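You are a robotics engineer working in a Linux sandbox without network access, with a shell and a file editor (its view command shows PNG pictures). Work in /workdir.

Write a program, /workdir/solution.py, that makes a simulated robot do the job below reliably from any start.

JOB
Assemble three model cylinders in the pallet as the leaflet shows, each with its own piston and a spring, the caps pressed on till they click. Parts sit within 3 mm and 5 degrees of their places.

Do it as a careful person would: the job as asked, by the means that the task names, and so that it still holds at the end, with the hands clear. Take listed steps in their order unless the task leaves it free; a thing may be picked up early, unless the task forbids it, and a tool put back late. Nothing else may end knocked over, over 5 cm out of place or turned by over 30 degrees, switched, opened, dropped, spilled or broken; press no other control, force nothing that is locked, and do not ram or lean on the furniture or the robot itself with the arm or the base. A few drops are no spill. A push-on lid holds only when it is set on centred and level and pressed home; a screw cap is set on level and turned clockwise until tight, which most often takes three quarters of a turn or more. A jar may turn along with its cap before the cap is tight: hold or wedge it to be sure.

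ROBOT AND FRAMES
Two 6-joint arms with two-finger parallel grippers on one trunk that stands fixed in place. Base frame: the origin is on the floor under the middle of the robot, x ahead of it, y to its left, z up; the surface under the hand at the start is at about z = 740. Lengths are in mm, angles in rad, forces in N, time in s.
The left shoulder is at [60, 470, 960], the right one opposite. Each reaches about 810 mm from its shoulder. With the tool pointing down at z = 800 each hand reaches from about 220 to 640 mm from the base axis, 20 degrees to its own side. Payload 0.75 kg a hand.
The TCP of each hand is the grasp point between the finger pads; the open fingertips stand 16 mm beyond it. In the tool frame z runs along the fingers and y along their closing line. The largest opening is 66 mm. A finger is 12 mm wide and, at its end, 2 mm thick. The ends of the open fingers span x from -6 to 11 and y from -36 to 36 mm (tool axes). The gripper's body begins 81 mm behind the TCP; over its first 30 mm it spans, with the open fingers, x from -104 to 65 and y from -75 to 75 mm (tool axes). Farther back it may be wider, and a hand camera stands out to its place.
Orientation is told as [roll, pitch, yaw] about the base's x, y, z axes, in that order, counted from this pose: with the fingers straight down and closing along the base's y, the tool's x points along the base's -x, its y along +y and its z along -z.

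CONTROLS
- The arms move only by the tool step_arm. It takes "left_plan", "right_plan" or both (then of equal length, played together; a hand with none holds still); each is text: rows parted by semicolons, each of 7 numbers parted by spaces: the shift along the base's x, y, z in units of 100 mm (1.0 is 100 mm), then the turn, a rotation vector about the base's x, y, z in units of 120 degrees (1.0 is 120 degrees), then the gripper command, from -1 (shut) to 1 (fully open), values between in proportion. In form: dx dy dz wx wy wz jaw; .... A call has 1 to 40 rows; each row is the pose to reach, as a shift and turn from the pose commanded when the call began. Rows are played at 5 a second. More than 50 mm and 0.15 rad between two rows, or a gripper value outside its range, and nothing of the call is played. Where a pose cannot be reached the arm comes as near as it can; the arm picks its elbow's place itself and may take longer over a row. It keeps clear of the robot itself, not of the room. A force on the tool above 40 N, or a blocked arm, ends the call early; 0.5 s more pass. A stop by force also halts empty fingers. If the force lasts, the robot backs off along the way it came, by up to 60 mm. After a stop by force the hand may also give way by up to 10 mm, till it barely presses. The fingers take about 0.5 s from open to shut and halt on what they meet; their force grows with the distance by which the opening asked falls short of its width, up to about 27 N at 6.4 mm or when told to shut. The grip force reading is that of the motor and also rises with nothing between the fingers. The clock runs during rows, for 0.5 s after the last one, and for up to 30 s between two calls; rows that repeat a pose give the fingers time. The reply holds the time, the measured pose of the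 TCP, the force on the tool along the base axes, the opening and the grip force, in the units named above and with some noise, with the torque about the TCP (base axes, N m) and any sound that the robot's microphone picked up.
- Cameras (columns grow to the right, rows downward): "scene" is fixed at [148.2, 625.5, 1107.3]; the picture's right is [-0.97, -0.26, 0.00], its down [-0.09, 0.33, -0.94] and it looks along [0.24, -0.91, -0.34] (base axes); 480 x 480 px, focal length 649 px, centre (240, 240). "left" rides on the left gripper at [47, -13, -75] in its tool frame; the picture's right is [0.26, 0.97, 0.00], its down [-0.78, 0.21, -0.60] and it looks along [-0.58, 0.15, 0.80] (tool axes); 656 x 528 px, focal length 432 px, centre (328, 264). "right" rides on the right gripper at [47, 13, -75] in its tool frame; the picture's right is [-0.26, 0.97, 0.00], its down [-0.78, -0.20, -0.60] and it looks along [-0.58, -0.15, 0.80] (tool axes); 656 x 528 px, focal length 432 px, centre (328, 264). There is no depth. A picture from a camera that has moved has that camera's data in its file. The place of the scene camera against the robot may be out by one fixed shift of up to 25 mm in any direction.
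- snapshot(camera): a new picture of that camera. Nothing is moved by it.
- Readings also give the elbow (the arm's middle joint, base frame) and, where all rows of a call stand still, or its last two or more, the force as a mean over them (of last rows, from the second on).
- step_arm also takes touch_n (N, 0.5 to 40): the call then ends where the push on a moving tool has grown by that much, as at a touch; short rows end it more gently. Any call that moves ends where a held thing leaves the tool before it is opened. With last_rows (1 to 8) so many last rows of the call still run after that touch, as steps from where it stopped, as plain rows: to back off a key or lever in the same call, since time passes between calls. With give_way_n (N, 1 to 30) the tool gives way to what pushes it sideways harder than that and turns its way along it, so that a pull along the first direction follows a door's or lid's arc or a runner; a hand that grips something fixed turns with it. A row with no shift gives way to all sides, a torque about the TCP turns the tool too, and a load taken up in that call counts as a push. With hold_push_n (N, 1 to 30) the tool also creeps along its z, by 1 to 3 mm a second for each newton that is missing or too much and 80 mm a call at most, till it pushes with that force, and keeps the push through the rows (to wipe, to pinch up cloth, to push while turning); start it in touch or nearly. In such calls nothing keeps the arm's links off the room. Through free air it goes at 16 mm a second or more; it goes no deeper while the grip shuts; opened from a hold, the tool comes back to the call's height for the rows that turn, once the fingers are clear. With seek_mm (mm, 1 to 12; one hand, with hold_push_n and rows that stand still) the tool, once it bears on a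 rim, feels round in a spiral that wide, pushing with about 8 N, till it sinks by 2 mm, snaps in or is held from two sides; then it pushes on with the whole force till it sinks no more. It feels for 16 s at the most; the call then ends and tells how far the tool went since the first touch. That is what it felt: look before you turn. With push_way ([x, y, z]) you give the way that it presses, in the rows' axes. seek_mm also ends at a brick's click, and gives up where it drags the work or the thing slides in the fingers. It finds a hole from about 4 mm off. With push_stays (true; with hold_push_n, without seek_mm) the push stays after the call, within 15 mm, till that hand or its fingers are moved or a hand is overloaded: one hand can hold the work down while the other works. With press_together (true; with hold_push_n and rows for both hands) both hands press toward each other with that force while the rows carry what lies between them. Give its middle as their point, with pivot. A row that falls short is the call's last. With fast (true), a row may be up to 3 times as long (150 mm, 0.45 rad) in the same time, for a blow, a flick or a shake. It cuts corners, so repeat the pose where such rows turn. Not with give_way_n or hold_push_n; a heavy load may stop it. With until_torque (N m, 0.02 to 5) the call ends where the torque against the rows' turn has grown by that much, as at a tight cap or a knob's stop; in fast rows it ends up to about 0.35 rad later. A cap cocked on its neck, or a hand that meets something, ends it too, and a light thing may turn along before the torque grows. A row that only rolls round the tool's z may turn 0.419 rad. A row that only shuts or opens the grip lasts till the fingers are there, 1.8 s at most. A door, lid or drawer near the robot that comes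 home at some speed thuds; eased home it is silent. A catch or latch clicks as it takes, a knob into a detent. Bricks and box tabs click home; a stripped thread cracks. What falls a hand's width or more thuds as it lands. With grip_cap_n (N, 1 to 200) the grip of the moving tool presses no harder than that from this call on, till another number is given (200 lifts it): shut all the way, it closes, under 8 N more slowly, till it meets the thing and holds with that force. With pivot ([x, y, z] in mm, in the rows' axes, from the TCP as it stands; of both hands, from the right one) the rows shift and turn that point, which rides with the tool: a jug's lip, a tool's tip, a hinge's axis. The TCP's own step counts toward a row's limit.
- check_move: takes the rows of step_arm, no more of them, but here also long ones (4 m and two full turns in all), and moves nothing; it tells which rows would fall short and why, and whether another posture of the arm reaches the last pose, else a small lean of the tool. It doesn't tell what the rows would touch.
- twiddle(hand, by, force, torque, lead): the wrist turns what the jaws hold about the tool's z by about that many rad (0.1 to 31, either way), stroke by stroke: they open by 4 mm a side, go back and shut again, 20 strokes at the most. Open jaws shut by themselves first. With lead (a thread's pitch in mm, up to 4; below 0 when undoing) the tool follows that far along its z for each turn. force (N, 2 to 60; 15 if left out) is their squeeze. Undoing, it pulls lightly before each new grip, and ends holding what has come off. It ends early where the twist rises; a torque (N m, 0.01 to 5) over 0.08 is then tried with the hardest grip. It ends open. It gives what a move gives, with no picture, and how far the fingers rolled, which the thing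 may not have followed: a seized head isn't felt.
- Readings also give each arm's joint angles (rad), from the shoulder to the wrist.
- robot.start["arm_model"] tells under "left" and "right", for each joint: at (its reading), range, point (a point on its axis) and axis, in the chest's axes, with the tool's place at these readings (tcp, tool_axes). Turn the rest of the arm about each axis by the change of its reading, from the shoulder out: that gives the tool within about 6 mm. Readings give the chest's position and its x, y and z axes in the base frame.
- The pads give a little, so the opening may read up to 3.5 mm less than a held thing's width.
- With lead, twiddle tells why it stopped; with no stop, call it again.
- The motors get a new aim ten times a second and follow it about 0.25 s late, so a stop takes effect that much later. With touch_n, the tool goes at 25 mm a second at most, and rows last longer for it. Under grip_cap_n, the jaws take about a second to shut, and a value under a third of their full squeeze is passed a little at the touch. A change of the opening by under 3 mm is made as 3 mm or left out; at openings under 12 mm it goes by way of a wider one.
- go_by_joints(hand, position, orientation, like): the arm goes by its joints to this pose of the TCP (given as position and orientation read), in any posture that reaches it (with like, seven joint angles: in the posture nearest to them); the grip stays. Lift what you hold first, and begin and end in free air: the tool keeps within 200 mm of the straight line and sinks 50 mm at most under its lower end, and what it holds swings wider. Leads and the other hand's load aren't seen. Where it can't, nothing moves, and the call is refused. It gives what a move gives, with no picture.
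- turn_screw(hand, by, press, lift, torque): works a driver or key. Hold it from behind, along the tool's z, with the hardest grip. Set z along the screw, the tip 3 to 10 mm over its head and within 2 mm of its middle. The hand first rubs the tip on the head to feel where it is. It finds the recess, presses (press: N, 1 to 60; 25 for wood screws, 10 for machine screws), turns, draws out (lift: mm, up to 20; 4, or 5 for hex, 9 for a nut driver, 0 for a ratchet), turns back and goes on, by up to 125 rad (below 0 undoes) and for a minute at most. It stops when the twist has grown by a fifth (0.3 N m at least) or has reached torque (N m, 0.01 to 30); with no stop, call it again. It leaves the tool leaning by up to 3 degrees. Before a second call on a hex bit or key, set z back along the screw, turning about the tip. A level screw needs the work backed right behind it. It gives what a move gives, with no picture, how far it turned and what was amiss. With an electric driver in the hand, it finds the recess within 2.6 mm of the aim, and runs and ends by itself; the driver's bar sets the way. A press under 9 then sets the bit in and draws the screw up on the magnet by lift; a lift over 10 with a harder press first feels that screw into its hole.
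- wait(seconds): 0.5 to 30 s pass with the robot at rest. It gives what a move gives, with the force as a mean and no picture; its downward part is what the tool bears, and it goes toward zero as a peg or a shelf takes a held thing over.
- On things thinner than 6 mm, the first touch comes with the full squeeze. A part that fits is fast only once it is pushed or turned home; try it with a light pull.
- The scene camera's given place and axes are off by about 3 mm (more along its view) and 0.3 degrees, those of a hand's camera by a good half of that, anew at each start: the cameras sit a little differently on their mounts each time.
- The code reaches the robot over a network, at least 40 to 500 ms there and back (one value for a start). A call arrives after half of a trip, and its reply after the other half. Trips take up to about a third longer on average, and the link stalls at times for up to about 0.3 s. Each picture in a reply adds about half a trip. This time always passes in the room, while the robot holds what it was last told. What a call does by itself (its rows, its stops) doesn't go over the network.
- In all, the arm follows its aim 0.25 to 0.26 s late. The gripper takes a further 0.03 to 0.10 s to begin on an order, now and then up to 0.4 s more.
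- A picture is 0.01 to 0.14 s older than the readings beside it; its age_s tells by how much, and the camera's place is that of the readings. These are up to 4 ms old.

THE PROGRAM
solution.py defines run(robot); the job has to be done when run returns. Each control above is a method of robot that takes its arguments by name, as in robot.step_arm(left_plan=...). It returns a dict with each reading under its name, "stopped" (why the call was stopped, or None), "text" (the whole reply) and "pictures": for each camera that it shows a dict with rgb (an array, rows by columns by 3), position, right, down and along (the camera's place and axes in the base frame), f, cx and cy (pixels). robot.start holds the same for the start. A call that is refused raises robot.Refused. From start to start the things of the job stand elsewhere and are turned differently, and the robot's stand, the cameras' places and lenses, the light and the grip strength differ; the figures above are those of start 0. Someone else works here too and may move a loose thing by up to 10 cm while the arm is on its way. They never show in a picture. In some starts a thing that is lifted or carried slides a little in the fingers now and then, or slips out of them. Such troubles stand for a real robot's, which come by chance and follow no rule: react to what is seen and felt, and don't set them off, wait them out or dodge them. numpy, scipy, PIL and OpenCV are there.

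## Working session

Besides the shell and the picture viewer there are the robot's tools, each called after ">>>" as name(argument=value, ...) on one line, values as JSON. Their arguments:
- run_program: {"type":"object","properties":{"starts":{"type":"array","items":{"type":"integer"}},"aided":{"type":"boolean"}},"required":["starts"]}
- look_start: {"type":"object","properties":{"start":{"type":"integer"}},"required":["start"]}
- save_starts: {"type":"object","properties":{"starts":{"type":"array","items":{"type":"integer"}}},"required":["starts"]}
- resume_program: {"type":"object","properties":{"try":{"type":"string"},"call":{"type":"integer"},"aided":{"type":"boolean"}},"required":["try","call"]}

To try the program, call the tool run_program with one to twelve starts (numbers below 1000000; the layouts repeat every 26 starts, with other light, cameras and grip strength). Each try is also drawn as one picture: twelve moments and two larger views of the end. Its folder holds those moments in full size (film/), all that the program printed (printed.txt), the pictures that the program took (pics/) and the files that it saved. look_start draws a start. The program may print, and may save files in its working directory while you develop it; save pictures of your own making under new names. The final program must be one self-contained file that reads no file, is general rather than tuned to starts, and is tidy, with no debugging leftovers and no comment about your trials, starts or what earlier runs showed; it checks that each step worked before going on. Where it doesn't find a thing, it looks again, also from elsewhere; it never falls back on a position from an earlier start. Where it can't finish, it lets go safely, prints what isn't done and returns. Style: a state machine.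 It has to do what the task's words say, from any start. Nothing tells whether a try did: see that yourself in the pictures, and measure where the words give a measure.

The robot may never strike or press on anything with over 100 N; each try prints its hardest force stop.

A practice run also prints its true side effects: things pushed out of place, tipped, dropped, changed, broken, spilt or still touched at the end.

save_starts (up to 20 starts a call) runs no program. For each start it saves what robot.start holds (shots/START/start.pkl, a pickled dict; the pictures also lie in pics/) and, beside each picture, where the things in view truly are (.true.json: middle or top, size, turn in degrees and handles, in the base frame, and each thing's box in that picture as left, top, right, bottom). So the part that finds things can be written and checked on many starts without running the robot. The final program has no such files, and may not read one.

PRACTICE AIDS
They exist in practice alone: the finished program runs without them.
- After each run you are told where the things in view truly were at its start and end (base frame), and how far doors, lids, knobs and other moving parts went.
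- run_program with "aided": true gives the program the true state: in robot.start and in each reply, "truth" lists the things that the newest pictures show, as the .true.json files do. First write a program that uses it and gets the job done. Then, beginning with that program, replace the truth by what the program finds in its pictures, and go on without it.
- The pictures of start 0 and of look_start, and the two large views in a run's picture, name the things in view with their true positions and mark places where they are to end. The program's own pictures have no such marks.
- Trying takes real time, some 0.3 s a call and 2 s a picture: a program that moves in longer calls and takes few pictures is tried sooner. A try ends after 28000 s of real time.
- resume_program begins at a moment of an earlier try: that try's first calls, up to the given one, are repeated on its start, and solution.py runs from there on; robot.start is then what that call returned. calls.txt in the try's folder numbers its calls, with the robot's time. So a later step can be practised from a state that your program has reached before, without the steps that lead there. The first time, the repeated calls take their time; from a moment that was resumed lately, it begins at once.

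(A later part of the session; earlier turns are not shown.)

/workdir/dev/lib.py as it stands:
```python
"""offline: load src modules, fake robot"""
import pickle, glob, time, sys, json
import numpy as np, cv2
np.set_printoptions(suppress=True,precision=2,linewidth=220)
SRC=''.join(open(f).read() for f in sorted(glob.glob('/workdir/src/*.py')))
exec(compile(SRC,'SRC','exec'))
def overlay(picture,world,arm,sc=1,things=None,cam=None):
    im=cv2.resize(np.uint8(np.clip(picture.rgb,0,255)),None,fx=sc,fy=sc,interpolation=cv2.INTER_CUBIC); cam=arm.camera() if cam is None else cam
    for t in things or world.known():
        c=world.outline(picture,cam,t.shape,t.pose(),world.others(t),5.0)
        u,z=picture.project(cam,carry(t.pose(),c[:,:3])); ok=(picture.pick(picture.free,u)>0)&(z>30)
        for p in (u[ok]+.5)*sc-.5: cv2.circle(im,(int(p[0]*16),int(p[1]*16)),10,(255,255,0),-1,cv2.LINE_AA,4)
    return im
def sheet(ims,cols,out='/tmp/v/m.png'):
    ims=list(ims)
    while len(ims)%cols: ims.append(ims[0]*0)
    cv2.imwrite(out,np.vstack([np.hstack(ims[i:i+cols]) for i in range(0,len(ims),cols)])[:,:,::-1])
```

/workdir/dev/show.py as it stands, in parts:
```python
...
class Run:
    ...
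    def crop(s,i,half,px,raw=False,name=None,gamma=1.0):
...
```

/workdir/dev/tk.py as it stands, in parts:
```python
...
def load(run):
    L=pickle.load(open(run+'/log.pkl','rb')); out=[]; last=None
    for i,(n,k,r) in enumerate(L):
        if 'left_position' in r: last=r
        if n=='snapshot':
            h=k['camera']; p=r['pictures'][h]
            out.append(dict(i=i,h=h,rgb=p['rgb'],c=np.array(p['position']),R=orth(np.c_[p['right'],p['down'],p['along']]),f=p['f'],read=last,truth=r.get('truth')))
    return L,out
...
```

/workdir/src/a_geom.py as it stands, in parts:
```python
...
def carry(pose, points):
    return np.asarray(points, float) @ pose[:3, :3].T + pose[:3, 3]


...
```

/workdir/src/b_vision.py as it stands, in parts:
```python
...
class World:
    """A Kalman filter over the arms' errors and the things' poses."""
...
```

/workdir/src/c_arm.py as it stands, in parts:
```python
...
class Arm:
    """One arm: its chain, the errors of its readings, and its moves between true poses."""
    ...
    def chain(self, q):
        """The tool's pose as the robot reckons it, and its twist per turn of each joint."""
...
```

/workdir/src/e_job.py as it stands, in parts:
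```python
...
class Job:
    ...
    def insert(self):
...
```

View /workdir/start0/pics/000_scene.png

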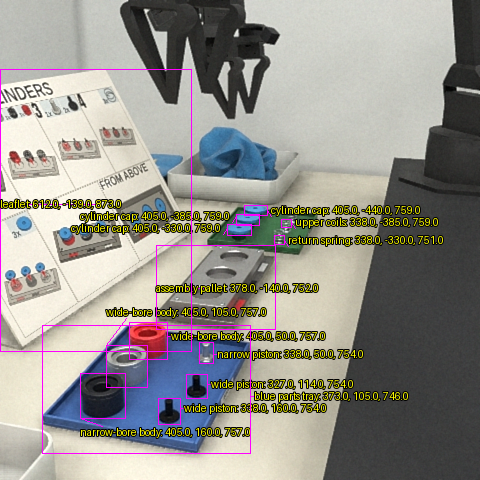

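```bash
cd /workdir && grep -A1 -h -E "^insert" runs/009_start*/printed.txt | grep look | cut -c1-150; echo; grep -h -B1 -E "^insert" runs/009_start*/printed.txt | grep look | awk '{print $2,$3,$NF,$(NF-2),$(NF-3),$(NF-4)}' | tr '\n' ';'; echo; sed -n '/cap of the red/,$p' runs/009_start3/printed.txt | cut -c1-190 | head -90
```

```text
   look #39 l n2 gap 39.1 err[ 0.2 -0.5  3.8] part s0.81 a0.62 host s0.37 a0.84 d[ 0.1  0.  -0.  -0.1  0.1] off[ 0.  -0.3 16.9] slant 0.3
   look #63 l n3 gap 38.8 err[-0.9 -2.7 10.5] part s0.70 a0.59 host s0.40 a0.70 d[ 0.  -0.1 -0.   0.1 -0. ] off[-0.8 -2.9 23.6] slant 0.6
   look #107 r n2 gap 38.8 err[-0.6 -0.5  2.5] part s0.65 a0.67 host s0.42 a0.78 d[ 0.   0.  -0.1 -0.  -0.1] off[-0.6 -0.4 15.6] slant 0.5
   look #133 l n2 gap 6.5 err[ 1.1 -2.4  8.2] part s0.63 a0.79 host s0.85 a0.73 d[-0.  -0.  -0.  -0.1 -0.2] off[ 1.1 -2.7 19.8] slant 1.0
   look #154 l n3 gap 6.5 err[ 1.7 -2.7  8.3] part s0.60 a0.67 host s0.69 a0.56 d[-0.1  0.1  0.  -0.2 -0.1] off[ 2.2 -2.9 20. ] slant 1.1
   look #197 r n3 gap 6.5 err[0.6 0.8 1.6] part s0.42 a0.56 host s0.65 a0.63 d[ 0.  -0.   0.  -0.4 -0.1] off[ 0.8  0.7 13.1] slant 0.5
   look #219 r n5 gap 15.0 err[ 0.5 -1.6  1.1] part s0.67 a0.60 host s0.66 a0.57 d[-0.2  0.1 -0.1 -0.5  0.6] off[ 0.7 -1.4 12.7] slant 1.0
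   look #241 r n5 gap 14.4 err[ 1.2 -0.3 -1.5] part s0.73 a0.62 host s0.68 a0.60 d[ 0.1  0.1 -0.1  0.9 -1.4] off[ 0.7 -0.5 10.1] slant 1.7
   look #263 r n3 gap 14.6 err[-0.7 -1.2  0. ] part s0.63 a0.54 host s0.69 a0.68 d[ 0.3  0.1  0.2  0.4 -1.1] off[-1.2 -1.4 11.3] slant 1.1
   look #39 l n2 gap 38.9 err[ 4.4 -2.8 10.8] part s0.79 a0.68 host s0.42 a0.84 d[-0.1  0.   0.1 -0.1 -0.1] off[ 4.8 -3.3 23.7] slant 1.3
   look #59 l n3 gap 39.0 err[0.1 0.5 2.9] part s0.70 a0.59 host s0.44 a0.77 d[ 0.1 -0.  -0.1  0.1  0.1] off[ 0.   0.5 16. ] slant 0.2
   look #81 l n5 gap 38.7 err[-0.  -0.8  1.9] part s0.66 a0.65 host s0.33 a0.83 d[ 0.   0.1 -0.  -0.2  0. ] off[ 0.  -0.8 14.9] slant 0.3
   look #105 l n2 gap 6.5 err[ 0.2 -0.6  1.3] part s0.22 a-1.00 host s0.84 a0.72 d[0. 0. 0. 0. 0.] off[ 0.2 -0.7 12.8] slant 0.4
   look #125 l n3 gap 6.5 err[-0.3  0.4  0.3] part s0.22 a-1.00 host s0.69 a0.73 d[0. 0. 0. 0. 0.] off[-0.3  0.3 11.8] slant 0.1
   look #147 l n3 gap 6.5 err[ 1.  -0.4  9. ] part s0.43 a0.76 host s0.62 a0.69 d[ 0.1 -0.  -0.1 -0.1 -0.2] off[ 1.  -0.5 20.5] slant 0.6
   look #172 r n4 gap 14.8 err[-1.   0.3  1.2] part s0.72 a0.78 host s0.69 a0.71 d[-0.2 -0.  -0.2 -0.1  0.5] off[-0.8  0.4 13. ] slant 0.3
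   look #193 r n3 gap 14.4 err[-0.1  0.6  1.2] part s0.62 a0.63 host s0.61 a0.68 d[-0.1  0.1 -0.1  0.8  0.3] off[-0.   1.  12.8] slant 0.6
   look #214 r n3 gap 14.6 err[-0.4 -0.4 -0.6] part s0.65 a0.65 host s0.60 a0.84 d[ 0.3  0.   0.2  0.2 -1.5] off[-0.9 -0.7 10.6] slant 1.0
   look #235 r n4 gap 38.4 err[0.8 0.9 3.7] part s0.79 a0.87 host s0.24 a-1.00 d[-0.   0.   0.1 -0.2 -0.1] off[ 0.8  1.  22.6] slant 0.4
   look #38 l n2 gap 38.9 err[0.1 0.  1.6] part s0.79 a0.65 host s0.48 a0.85 d[ 0.1  0.  -0.  -0.1  0.1] off[ 0.1 -0.1 14.5] slant 0.2
   look #81 r n2 gap 38.2 err[0.7 0.5 1.3] part s0.66 a0.58 host s0.45 a0.87 d[ 0.1 -0.1 -0.2  0.  -0.2] off[ 0.5  0.3 14.4] slant 0.5
   look #123 r n2 gap 38.9 err[0.  0.7 1.6] part s0.63 a0.65 host s0.42 a0.79 d[ 0.  -0.  -0.2  0.1 -0.2] off[-0.1  0.5 14.8] slant 0.2
   look #148 l n2 gap 6.5 err[0.3 0.1 3.7] part s0.24 a-1.00 host s0.81 a0.67 d[0. 0. 0. 0. 0.] off[ 0.3 -0.2 15.2] slant 0.4
   look #171 r n4 gap 6.5 err[-0.7 -0.9  0.6] part s0.31 a0.86 host s0.50 a0.47 d[ 0.  -0.   0.  -0.1 -0. ] off[-0.5 -1.  12. ] slant 0.4
   look #197 r n3 gap 6.5 err[0.6 0.9 0.5] part s0.47 a0.42 host s0.63 a0.63 d[ 0.  -0.2 -0.  -0.7 -0.2] off[ 0.9  0.7 12. ] slant 0.6
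   look #220 r n4 gap 14.4 err[-0.4  2.  -0.4] part s0.76 a0.73 host s0.69 a0.62 d[-0.2 -0.1  0.  -0.6  1.9] off[-0.1  2.1 11.1] slant 1.8
   look #241 r n5 gap 14.8 err[1.7 3.1 7.1] part s0.66 a0.46 host s0.52 a0.35 d[ 0.4 -0.   0.1  0.5 -1.9] off[ 1.7  2.9 18.4] slant 2.5
   look #262 r n3 gap 14.8 err[-0.1  0.6 -0.1] part s0.76 a0.81 host s0.64 a0.67 d[-0.2  0.  -0.2 -0.4  0.5] off[-0.   0.8 11.7] slant 0.5
   look #286 r n5 gap 38.9 err[0.7 0.7 3.3] part s0.80 a0.84 host s0.22 a-1.00 d[-0.   0.  -0.  -0.2 -0.3] off[ 0.7  0.9 22.3] slant 0.5
   look #319 r n5 gap 38.5 err[0.7 0.7 2.8] part s0.81 a0.91 host s0.21 a-1.00 d[-0.  -0.   0.1  0.  -0. ] off[ 0.8  0.7 21.8] slant 0.2

#37 l 0.2 36.6] -0.2 0.8;#61 l 0.2 28.1] 0.7 off[-0.7;#105 r 0.2 30.6] -0.6 off[-1.;#131 l 0.7 30.8] 1.6 off[-1.7;#152 l 0.1 34.2] -0.5 0.;#195 r 0.3 31.1] -0.2 off[-0.3;#217 r 0.7 31.2] -1. 0.7;#239 r 0.5 27.5] -0.6 0.;#261 r 1.1 33.2] 0.6 0.6;#37 l 0.2 31.2] 0.5 off[-0.1;#57 l 0.2 30.8] -0.1 0.3;#79 l 0.4 32.7] 1.2 off[-0.4;#103 l 0.6 32.3] -1.1 0.7;#123 l 0.8 32.3] 0.4 0.4;#145 l 0.6 29.8] -0.6 off[-1.2;#170 r 0.6 30.5] -0.2 off[-0.8;#191 r 0.3 32.2] 0.2 0.6;#212 r 0.3 32.5] -0.4 0.2;#233 r 0.2 31.5] -0.5 off[-0.3;#36 l 0.2 ] 30. -0.2;#79 r 0.1 ] 31. 0.8;#121 r 0.2 31.8] 0. off[-0.6;#146 l 0.2 29.3] 1.1 off[-0.1;#169 r 0.3 32.4] -0.8 0.5;#195 r 0.2 31.8] 0.3 off[-1.1;#218 r 1.0 32.8] -0.6 off[-1.1;#239 r 0.9 32.5] 0.4 off[-0.2;#260 r 1.0 31.5] -0.1 off[-0.2;#284 r 0.2 34.1] -0.8 0.5;#317 r 0.3 35.5] -0.2 0.8;
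plan #218 t=566 cap of the red cylinder
approach #218 t=566 right lean 10 spot None
   look #220 r n4 gap 65.8 err[-1.1  1.  -0.7] part s0.93 a0.97 host s-1.00 a-1.00 d[-0.6 -0.2 -0.   0.  -0. ]
pick #220 t=570 
   look #223 r n3 gap 51.7 err[-0.2  1.1  0.1] part s0.87 a0.88 host s-1.00 a-1.00 d[-0.2 -0.1  0.   0.  -0. ]
   look #227 r n2 gap 38.4 err[0.8 0.1 0.6] part s0.78 a0.86 host s-1.00 a-1.00 d[ 0.2 -0.2 -0.2  1.8 -0.6] off[  31.9 -311.5    0.7] slant 1.9
bring #228 t=592 
   look #230 r n5 gap 38.4 err[-0.6 -0.9  3.1] part s0.73 a0.88 host s0.68 a0.78 d[ 0.  -0.   0.2 -0.1  0.3] off[-0.6 -1.  56.9] slant 0.5
align #230 t=597 
   look #233 r n5 gap 38.4 err[-0.2 -0.5 -2.4] part s0.76 a0.87 host s0.41 a0.63 d[-0.   0.   0.   0.  -0.1] off[-0.3 -0.5 31.5] slant 0.2
insert #233 t=604 
   look #235 r n4 gap 38.4 err[0.8 0.9 3.7] part s0.79 a0.87 host s0.24 a-1.00 d[-0.   0.   0.1 -0.2 -0.1] off[ 0.8  1.  22.6] slant 0.4
press #235 t=611 
   in #235 F [0.2, 0.9, 0.4] tip [ 1.   1.5 28.3] gap 38.4 dq [ 1.  6.  3. -3. -3. -4.] tau [ 0.22 -0.3  -0.31  0.09 -0.11 -0.02]
   push 4 #236 F [-0.6, -1.7, 2.9] tip [-0.5 -0.4 27.4] gap 38.4 dq [-1. 18.  3. -2.  0. -1.] tau [-0.23 -1.53 -0.5  -0.07  0.14 -0.02]
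   push 8 #237 F [0.2, 2.7, 12.8] tip [-0.2 -0.4 26.9] gap 38.4 dq [ 0. 32. 14. -5. 13.  1.] tau [ 0.79 -7.83 -4.68  0.33 -0.83 -0.02]
   look #238 r n4 gap 38.4 err[-0.1 -0.5  2.5] part s0.79 a0.84 host s0.00 a-1.00 d[-0.1  0.   0.  -0.1 -0.4] off[-0.2 -0.4 21.5] slant 0.5
   push 12 #239 F [1.8, 3.0, 18.5] tip [-0.2 -0.5 26.8] gap 38.4 dq [-0. 47. 26. -6. 10. -1.] tau [  0.05 -11.4   -6.84   0.19  -1.27   0.01]
   !! #240 step_arm None ['heard: snap']
   push 17 #240 F [4.1, 5.7, 21.0] tip [ 0.  -0.8 25.2] gap 38.4 dq [-1. 65. 34. -5. 21. -1.] tau [ -0.19 -13.5   -8.74  -0.01  -2.11  -0.05]
   look #241 r n4 gap 38.4 err[ 0.1 -0.6  1.1] part s0.71 a0.87 host s0.00 a-1.00 d[-0.5  0.  -0.3 -0.2 -0.7] off[ 0.3 -0.4 20.3] slant 1.0
   push 22 #242 F [2.9, 4.3, 27.8] tip [ 0.1 -1.1 24.7] gap 38.4 dq [-1. 87. 42. -6. 25. -1.] tau [ -0.05 -17.21 -10.34   0.03  -1.98  -0.04]
   push 27 #243 F [3.4, 5.1, 37.1] tip [ 0.1 -1.2 24.2] gap 38.4 dq [ -2. 105.  58.  -5.  26.  -0.] tau [ -0.08 -22.82 -13.53  -0.    -2.47  -0.03]
   !! #244 step_arm stopped in row 4 (right hand): the force on the tool passed its limit at 40 N (the readings are from after the stop); the commanded pose is now the measured one ['stops s
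Traceback (most recent call last):
  File "solution.py", line 1370, in hooked
    try: body(job, spy)
         ~~~~^^^^^^^^^^
  File "solution.py", line 1389, in <lambda>
    hooked(robot, lambda job, spy: job.run())
                                   ~~~~~~~^^
  File "solution.py", line 1071, in run
    state = state()
  File "solution.py", line 1367, in g
    return f(*a)
  File "solution.py", line 1404, in press
    arm.push(F); report('push %d' % F)
    ~~~~~~~~^^^
  File "solution.py", line 854, in push
    self.send([between(first, last, part) for part in (0.2, 0.4, 0.6, 0.8, 1, 1, 1)])
    ~~~~~~~~~^^^^^^^^^^^^^^^^^^^^^^^^^^^^^^^^^^^^^^^^^^^^^^^^^^^^^^^^^^^^^^^^^^^^^^^^
  File "solution.py", line 804, in send
    raise Interrupted(self.reply["stopped"])
<run_path>.Interrupted: stopped in row 4 (right hand): the force on the tool passed its limit at 40 N (the readings are from after the stop); the commanded pose is now the measured one
Traceback (most recent call last):
  File "solution.py", line 1370, in hooked
    try: body(job, spy)
         ~~~~^^^^^^^^^^
  File "solution.py", line 1389, in <lambda>
    hooked(robot, lambda job, spy: job.run())
                                   ~~~~~~~^^
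  File "solution.py", line 1071, in run
    state = state()
  File "solution.py", line 1367, in g
    return f(*a)
  File "solution.py", line 1404, in press
    arm.push(F); report('push %d' % F)
    ~~~~~~~~^^^
  File "solution.py", line 854, in push
    self.send([between(first, last, part) for part in (0.2, 0.4, 0.6, 0.8, 1, 1, 1)])
    ~~~~~~~~~^^^^^^^^^^^^^^^^^^^^^^^^^^^^^^^^^^^^^^^^^^^^^^^^^^^^^^^^^^^^^^^^^^^^^^^^
  File "solution.py", line 804, in send
    raise Interrupted(self.reply["stopped"])
<run_path>.Interrupted: stopped in row 4 (right hand): the force on the tool passed its limit at 40 N (the readings are from after the stop); the commanded pose is now the measured one

   blue tray [370.2 202.  739.7];   green tray [ 375.9 -287.7  740. ];   pallet [376.8 -39.7 740. ];   red body [376.3  24.3 755. ];   piston of the red cylinder [376.1  23.9 757. ];   sprin
  File "<frozen runpy>", line 203, in _run_module_as_main
  File "<frozen runpy>", line 88, in _run_code
  File "solution.py", line 1389, in run
    hooked(robot, lambda job, spy: job.run())
    ~~~~~~^^^^^^^^^^^^^^^^^^^^^^^^^^^^^^^^^^^
  File "solution.py", line 1375, in hooked
    pickle.dump(LOG, open('log.pkl', 'wb')); pickle.dump(LOOKS, open('looks.pkl', 'wb')); pickle.dump(SAVES, open('saves.pkl', 'wb'))
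                                                                                          ~~~~~~~~~~~^^^^^^^^^^^^^^^^^^^^^^^^^^^^^^^^
_pickle.PicklingError: Can't pickle <class '<run_path>.Droop'>: import of module '<run_path>' failed
```

View /workdir/runs/009_start3/film.png

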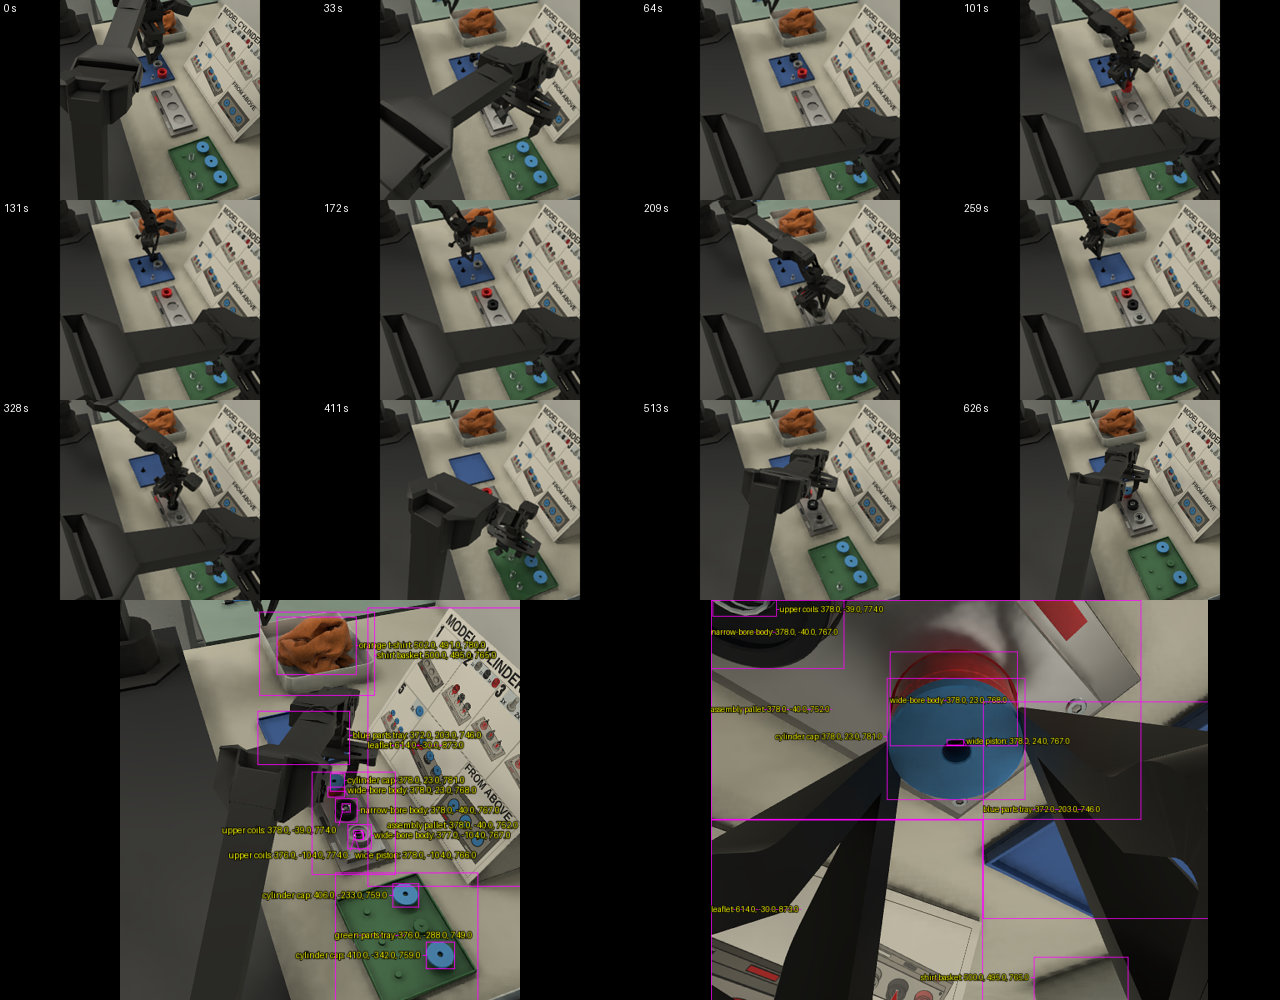

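```bash
cd /workdir && python3 - <<'E'
import sys; sys.path.insert(0,'dev')
from show import *
ims=[]
for n in ('009_start3','009_start9','009_start10'):
    r=Run(n)
    for i,k in r.looks.items():
        if k['state'] in('bring','align') and k['part'] in k['held'] and ('piston' in k['part'] or 'spring' in k['part']):
            print(n[-2:],i,k['state'][0],k['part'][:6],'%.2f'%k['scores'].get(k['part'],-1),end=' | ')
            if k['state']=='align' and len(ims)<18: ims.append(r.crop(i,26,260,gamma=.8))
    print()
while len(ims)%5: ims.pop()
sheet(ims,5)
s=pickle.load(open('shots/0/start.pkl','rb')) if 0 else None
m=r.L[0][2]['arm_model']['left']; print({k:np.round(v,2).tolist() for k,v in m.items()})
E
```

```text
t3 98 b piston 0.73 | t3 101 a piston 0.70 | t3 103 a piston 0.71 | t3 120 b piston 0.46 | t3 123 a piston 0.56 | t3 142 b piston 0.75 | t3 145 a piston 0.69 | t3 165 b spring 0.73 | t3 168 a spring 0.66 | t3 170 a spring 0.70 | t3 188 b spring 0.74 | t3 191 a spring 0.69 | t3 209 b spring 0.57 | t3 212 a spring 0.63 | 
t9 141 b piston 0.77 | t9 144 a piston 0.73 | t9 146 a piston 0.72 | t9 166 b piston 0.48 | t9 169 a piston 0.51 | t9 188 b piston 0.70 | t9 191 a piston 0.70 | t9 193 a piston 0.69 | t9 195 a piston 0.66 | t9 213 b spring 0.75 | t9 216 a spring 0.82 | t9 218 a spring 0.82 | t9 236 b spring 0.74 | t9 239 a spring 0.60 | t9 257 b spring 0.60 | t9 260 a spring 0.58 | 
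10 124 b piston 0.75 | 10 127 a piston 0.74 | 10 129 a piston 0.73 | 10 131 a piston 0.72 | 10 149 b piston 0.51 | 10 152 a piston 0.68 | 10 170 b piston 0.73 | 10 192 b piston 0.74 | 10 195 a piston 0.69 | 10 214 b spring 0.66 | 10 217 a spring 0.68 | 10 234 b spring 0.68 | 10 237 a spring 0.64 | 10 239 a spring 0.72 | 10 258 b spring 0.58 | 10 261 a spring 0.64 | Traceback (most recent call last):
  File "<stdin>", line 14, in <module>
    return _wrapfunc(a, 'round', decimals=decimals, out=out)
    return _wrapit(obj, method, *args, **kwds)
    result = getattr(arr, method)(*args, **kwds)
numpy._core._exceptions._UFuncOutputCastingError: Cannot cast ufunc 'multiply' output from dtype('float64') to dtype('bool') with casting rule 'same_kind'
```

View /tmp/v/m.png

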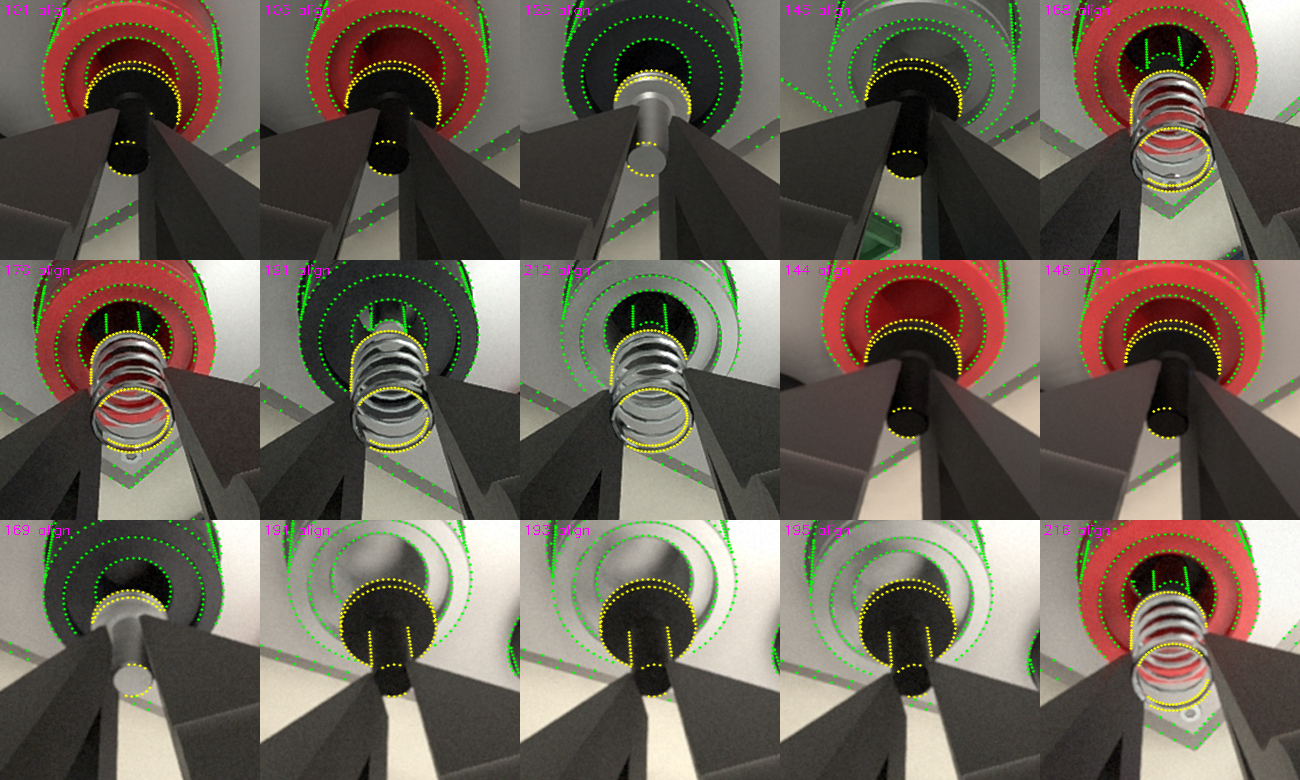

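```bash
cd /workdir && python3 - <<'E'
import sys; sys.path.insert(0,'dev')
from show import *
r=Run('009_start3')
print({k:v for k,v in r.L[240][2].items() if not k.startswith(('left','right','chest','text')) and k not in('q','cmd','goal','pose','last','truth')})
print(r.L[244][2]['text'][:700])
m=r.L[0][2]['arm_model']['left']
for k,v in m.items(): print(k,np.round(np.array(v,float),2).tolist() if not isinstance(v,str) else v)
class R: start=r.L[0][2]
a=Arm('left',R,World())
for e in (0.1,0.25,0.35,0.5,0.7,1.0):
    q=a.home.copy(); q[2]=e; p=a.chain(q)[0]; print(e,np.linalg.norm(carry(p,[0,0,-200])-a.shoulder))
E
cat runs/009_start3/calls.txt | sed -n '1,5p;238,245p' | cut -c1-200; python3 -c "
import json;d=json.load(open('/workdir/shots/3/pics/000_scene.true.json'));print(json.dumps(d)[:1500])"
```

```text
{'stopped': None, 't': 619.8, 'heard': 'snap', 'pictures': {}}
t: 625.5
left_position: [358.4, 430.7, 927.5]
left_orientation: [0.009, -0.059, -0.031]
left_force: [-0.1, -0.8, 0.5]
left_moment: [0.01, 0.02, -0.02]
left_finger_gap: 66.0
left_finger_force: 0.1
left_joint angles: [0.141, -0.12, 0.0, 2.171, -0.017, 1.035, 0.117]
left_elbow: [82.9, 467.0, 1265.1]
right_position: [377.1, 25.4, 796.9]
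right_orientation: [0.021, -0.175, 1.019]
right_force: [-0.4, -1.5, 3.3]
right_moment: [-0.03, 0.01, 0.0]
right_finger_gap: 38.5
right_finger_force: 32.7
right_joint angles: [0.993, 0.904, 0.0, 1.025, 0.028, 1.04, -0.04]
right_elbow: [209.1, -242.0, 1098.9]
right joints allow a turn about the tool's z of: [2.967, -2.967]
chest position: [-0.1, 0.0, 960.0]
chest a
at [0.52, 0.12, 0.0, 1.6, 0.0, 1.44, 0.52]
range [[-3.05, 3.05], [-1.82, 1.22], [0.0, 0.0], [0.03, 3.11], [-3.05, 3.05], [-1.83, 2.2], [-3.05, 3.05]]
point [[60.0, 470.0, -48.0], [60.0, 470.0, 0.0], [60.0, 470.0, 0.0], [141.9, 422.6, 290.9], [313.0, 323.7, 260.5], [398.6, 274.2, 245.3], [396.5, 275.1, 140.6]]
axis [[0.0, 0.0, -1.0], [0.5, 0.87, 0.0], [0.0, 0.0, 0.0], [0.5, 0.87, 0.0], [-0.86, 0.49, 0.15], [0.5, 0.87, -0.0], [0.02, -0.01, 1.0]]
slides [0.0, 0.0, 0.0, 0.0, 0.0, 0.0, 0.0]
tcp [394.7, 276.0, 45.6]
tool_axes [[-1.0, 0.0, 0.02], [0.0, 1.0, 0.01], [-0.02, 0.01, -1.0]]
0.1 605.0846249716105
0.25 605.5783996525893
0.35 604.0156071352485
0.5 598.8432211052407
0.7 586.7175852093942
1.0 557.5925164622698
1 5.8 s step_arm
2 8.6 s step_arm
3 8.7 s snapshot
4 18.1 s step_arm
5 20.3 s step_arm
238 615.4 s snapshot
239 617.8 s step_arm
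240 619.8 s step_arm
241 619.8 s snapshot
242 622.3 s step_arm
243 624.3 s step_arm
244 625.5 s step_arm
{"time_s": 0.0, "things": [{"name": "wide-bore body", "centre": [404.0, 148.0, 757.0], "size": [40.0, 40.0, 25.0], "yaw": 91.0, "tilt": 0, "foot_top_z": [745.0, 770.0], "box": [234, 164, 257, 189]}, {"name": "wide piston", "centre": [337.0, 203.0, 754.0], "size": [20.0, 20.0, 19.0], "yaw": 91.0, "tilt": 0, "foot_top_z": [745.0, 764.0], "box": [198, 161, 205, 174]}, {"name": "return spring", "centre": [344.0, -344.0, 751.0], "size": [16.0, 16.0, 12.0], "yaw": 92.0, "tilt": 0, "foot_top_z": [745.0, 756.0], "box": [328, 441, 342, 456]}, {"name": "narrow-bore body", "centre": [403.0, 258.0, 757.0], "size": [40.0, 40.0, 25.0], "yaw": 91.0, "tilt": 0, "foot_top_z": [745.0, 770.0], "box": [216, 127, 236, 147]}, {"name": "narrow piston", "centre": [362.0, 146.0, 754.0], "size": [16.0, 16.0, 19.0], "yaw": 82.0, "tilt": 0, "foot_top_z": [745.0, 764.0], "box": [219, 178, 228, 191]}, {"name": "return spring", "centre": [360.0, -249.0, 751.0], "size": [16.0, 16.0, 12.0], "yaw": 34.0, "tilt": 0, "foot_top_z": [745.0, 756.0], "box": [308, 372, 321, 385]}, {"name": "wide-bore body", "centre": [404.0, 203.0, 757.0], "size": [40.0, 40.0, 25.0], "yaw": 91.0, "tilt": 0, "foot_top_z": [745.0, 770.0], "box": [224, 145, 246, 169]}, {"name": "return spring", "centre": [339.0, -306.0, 751.0], "size": [16.0, 16.0, 12.0], "yaw": 59.0, "tilt": 0, "foot_top_z": [745.0, 756.0], "box": [312, 415, 326, 429]}, {"name": "cylinder cap", "centre": [409.0, -287.0, 759.0], "size": [40.0, 40.0, 9.0], "yaw": 92.0, 
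```

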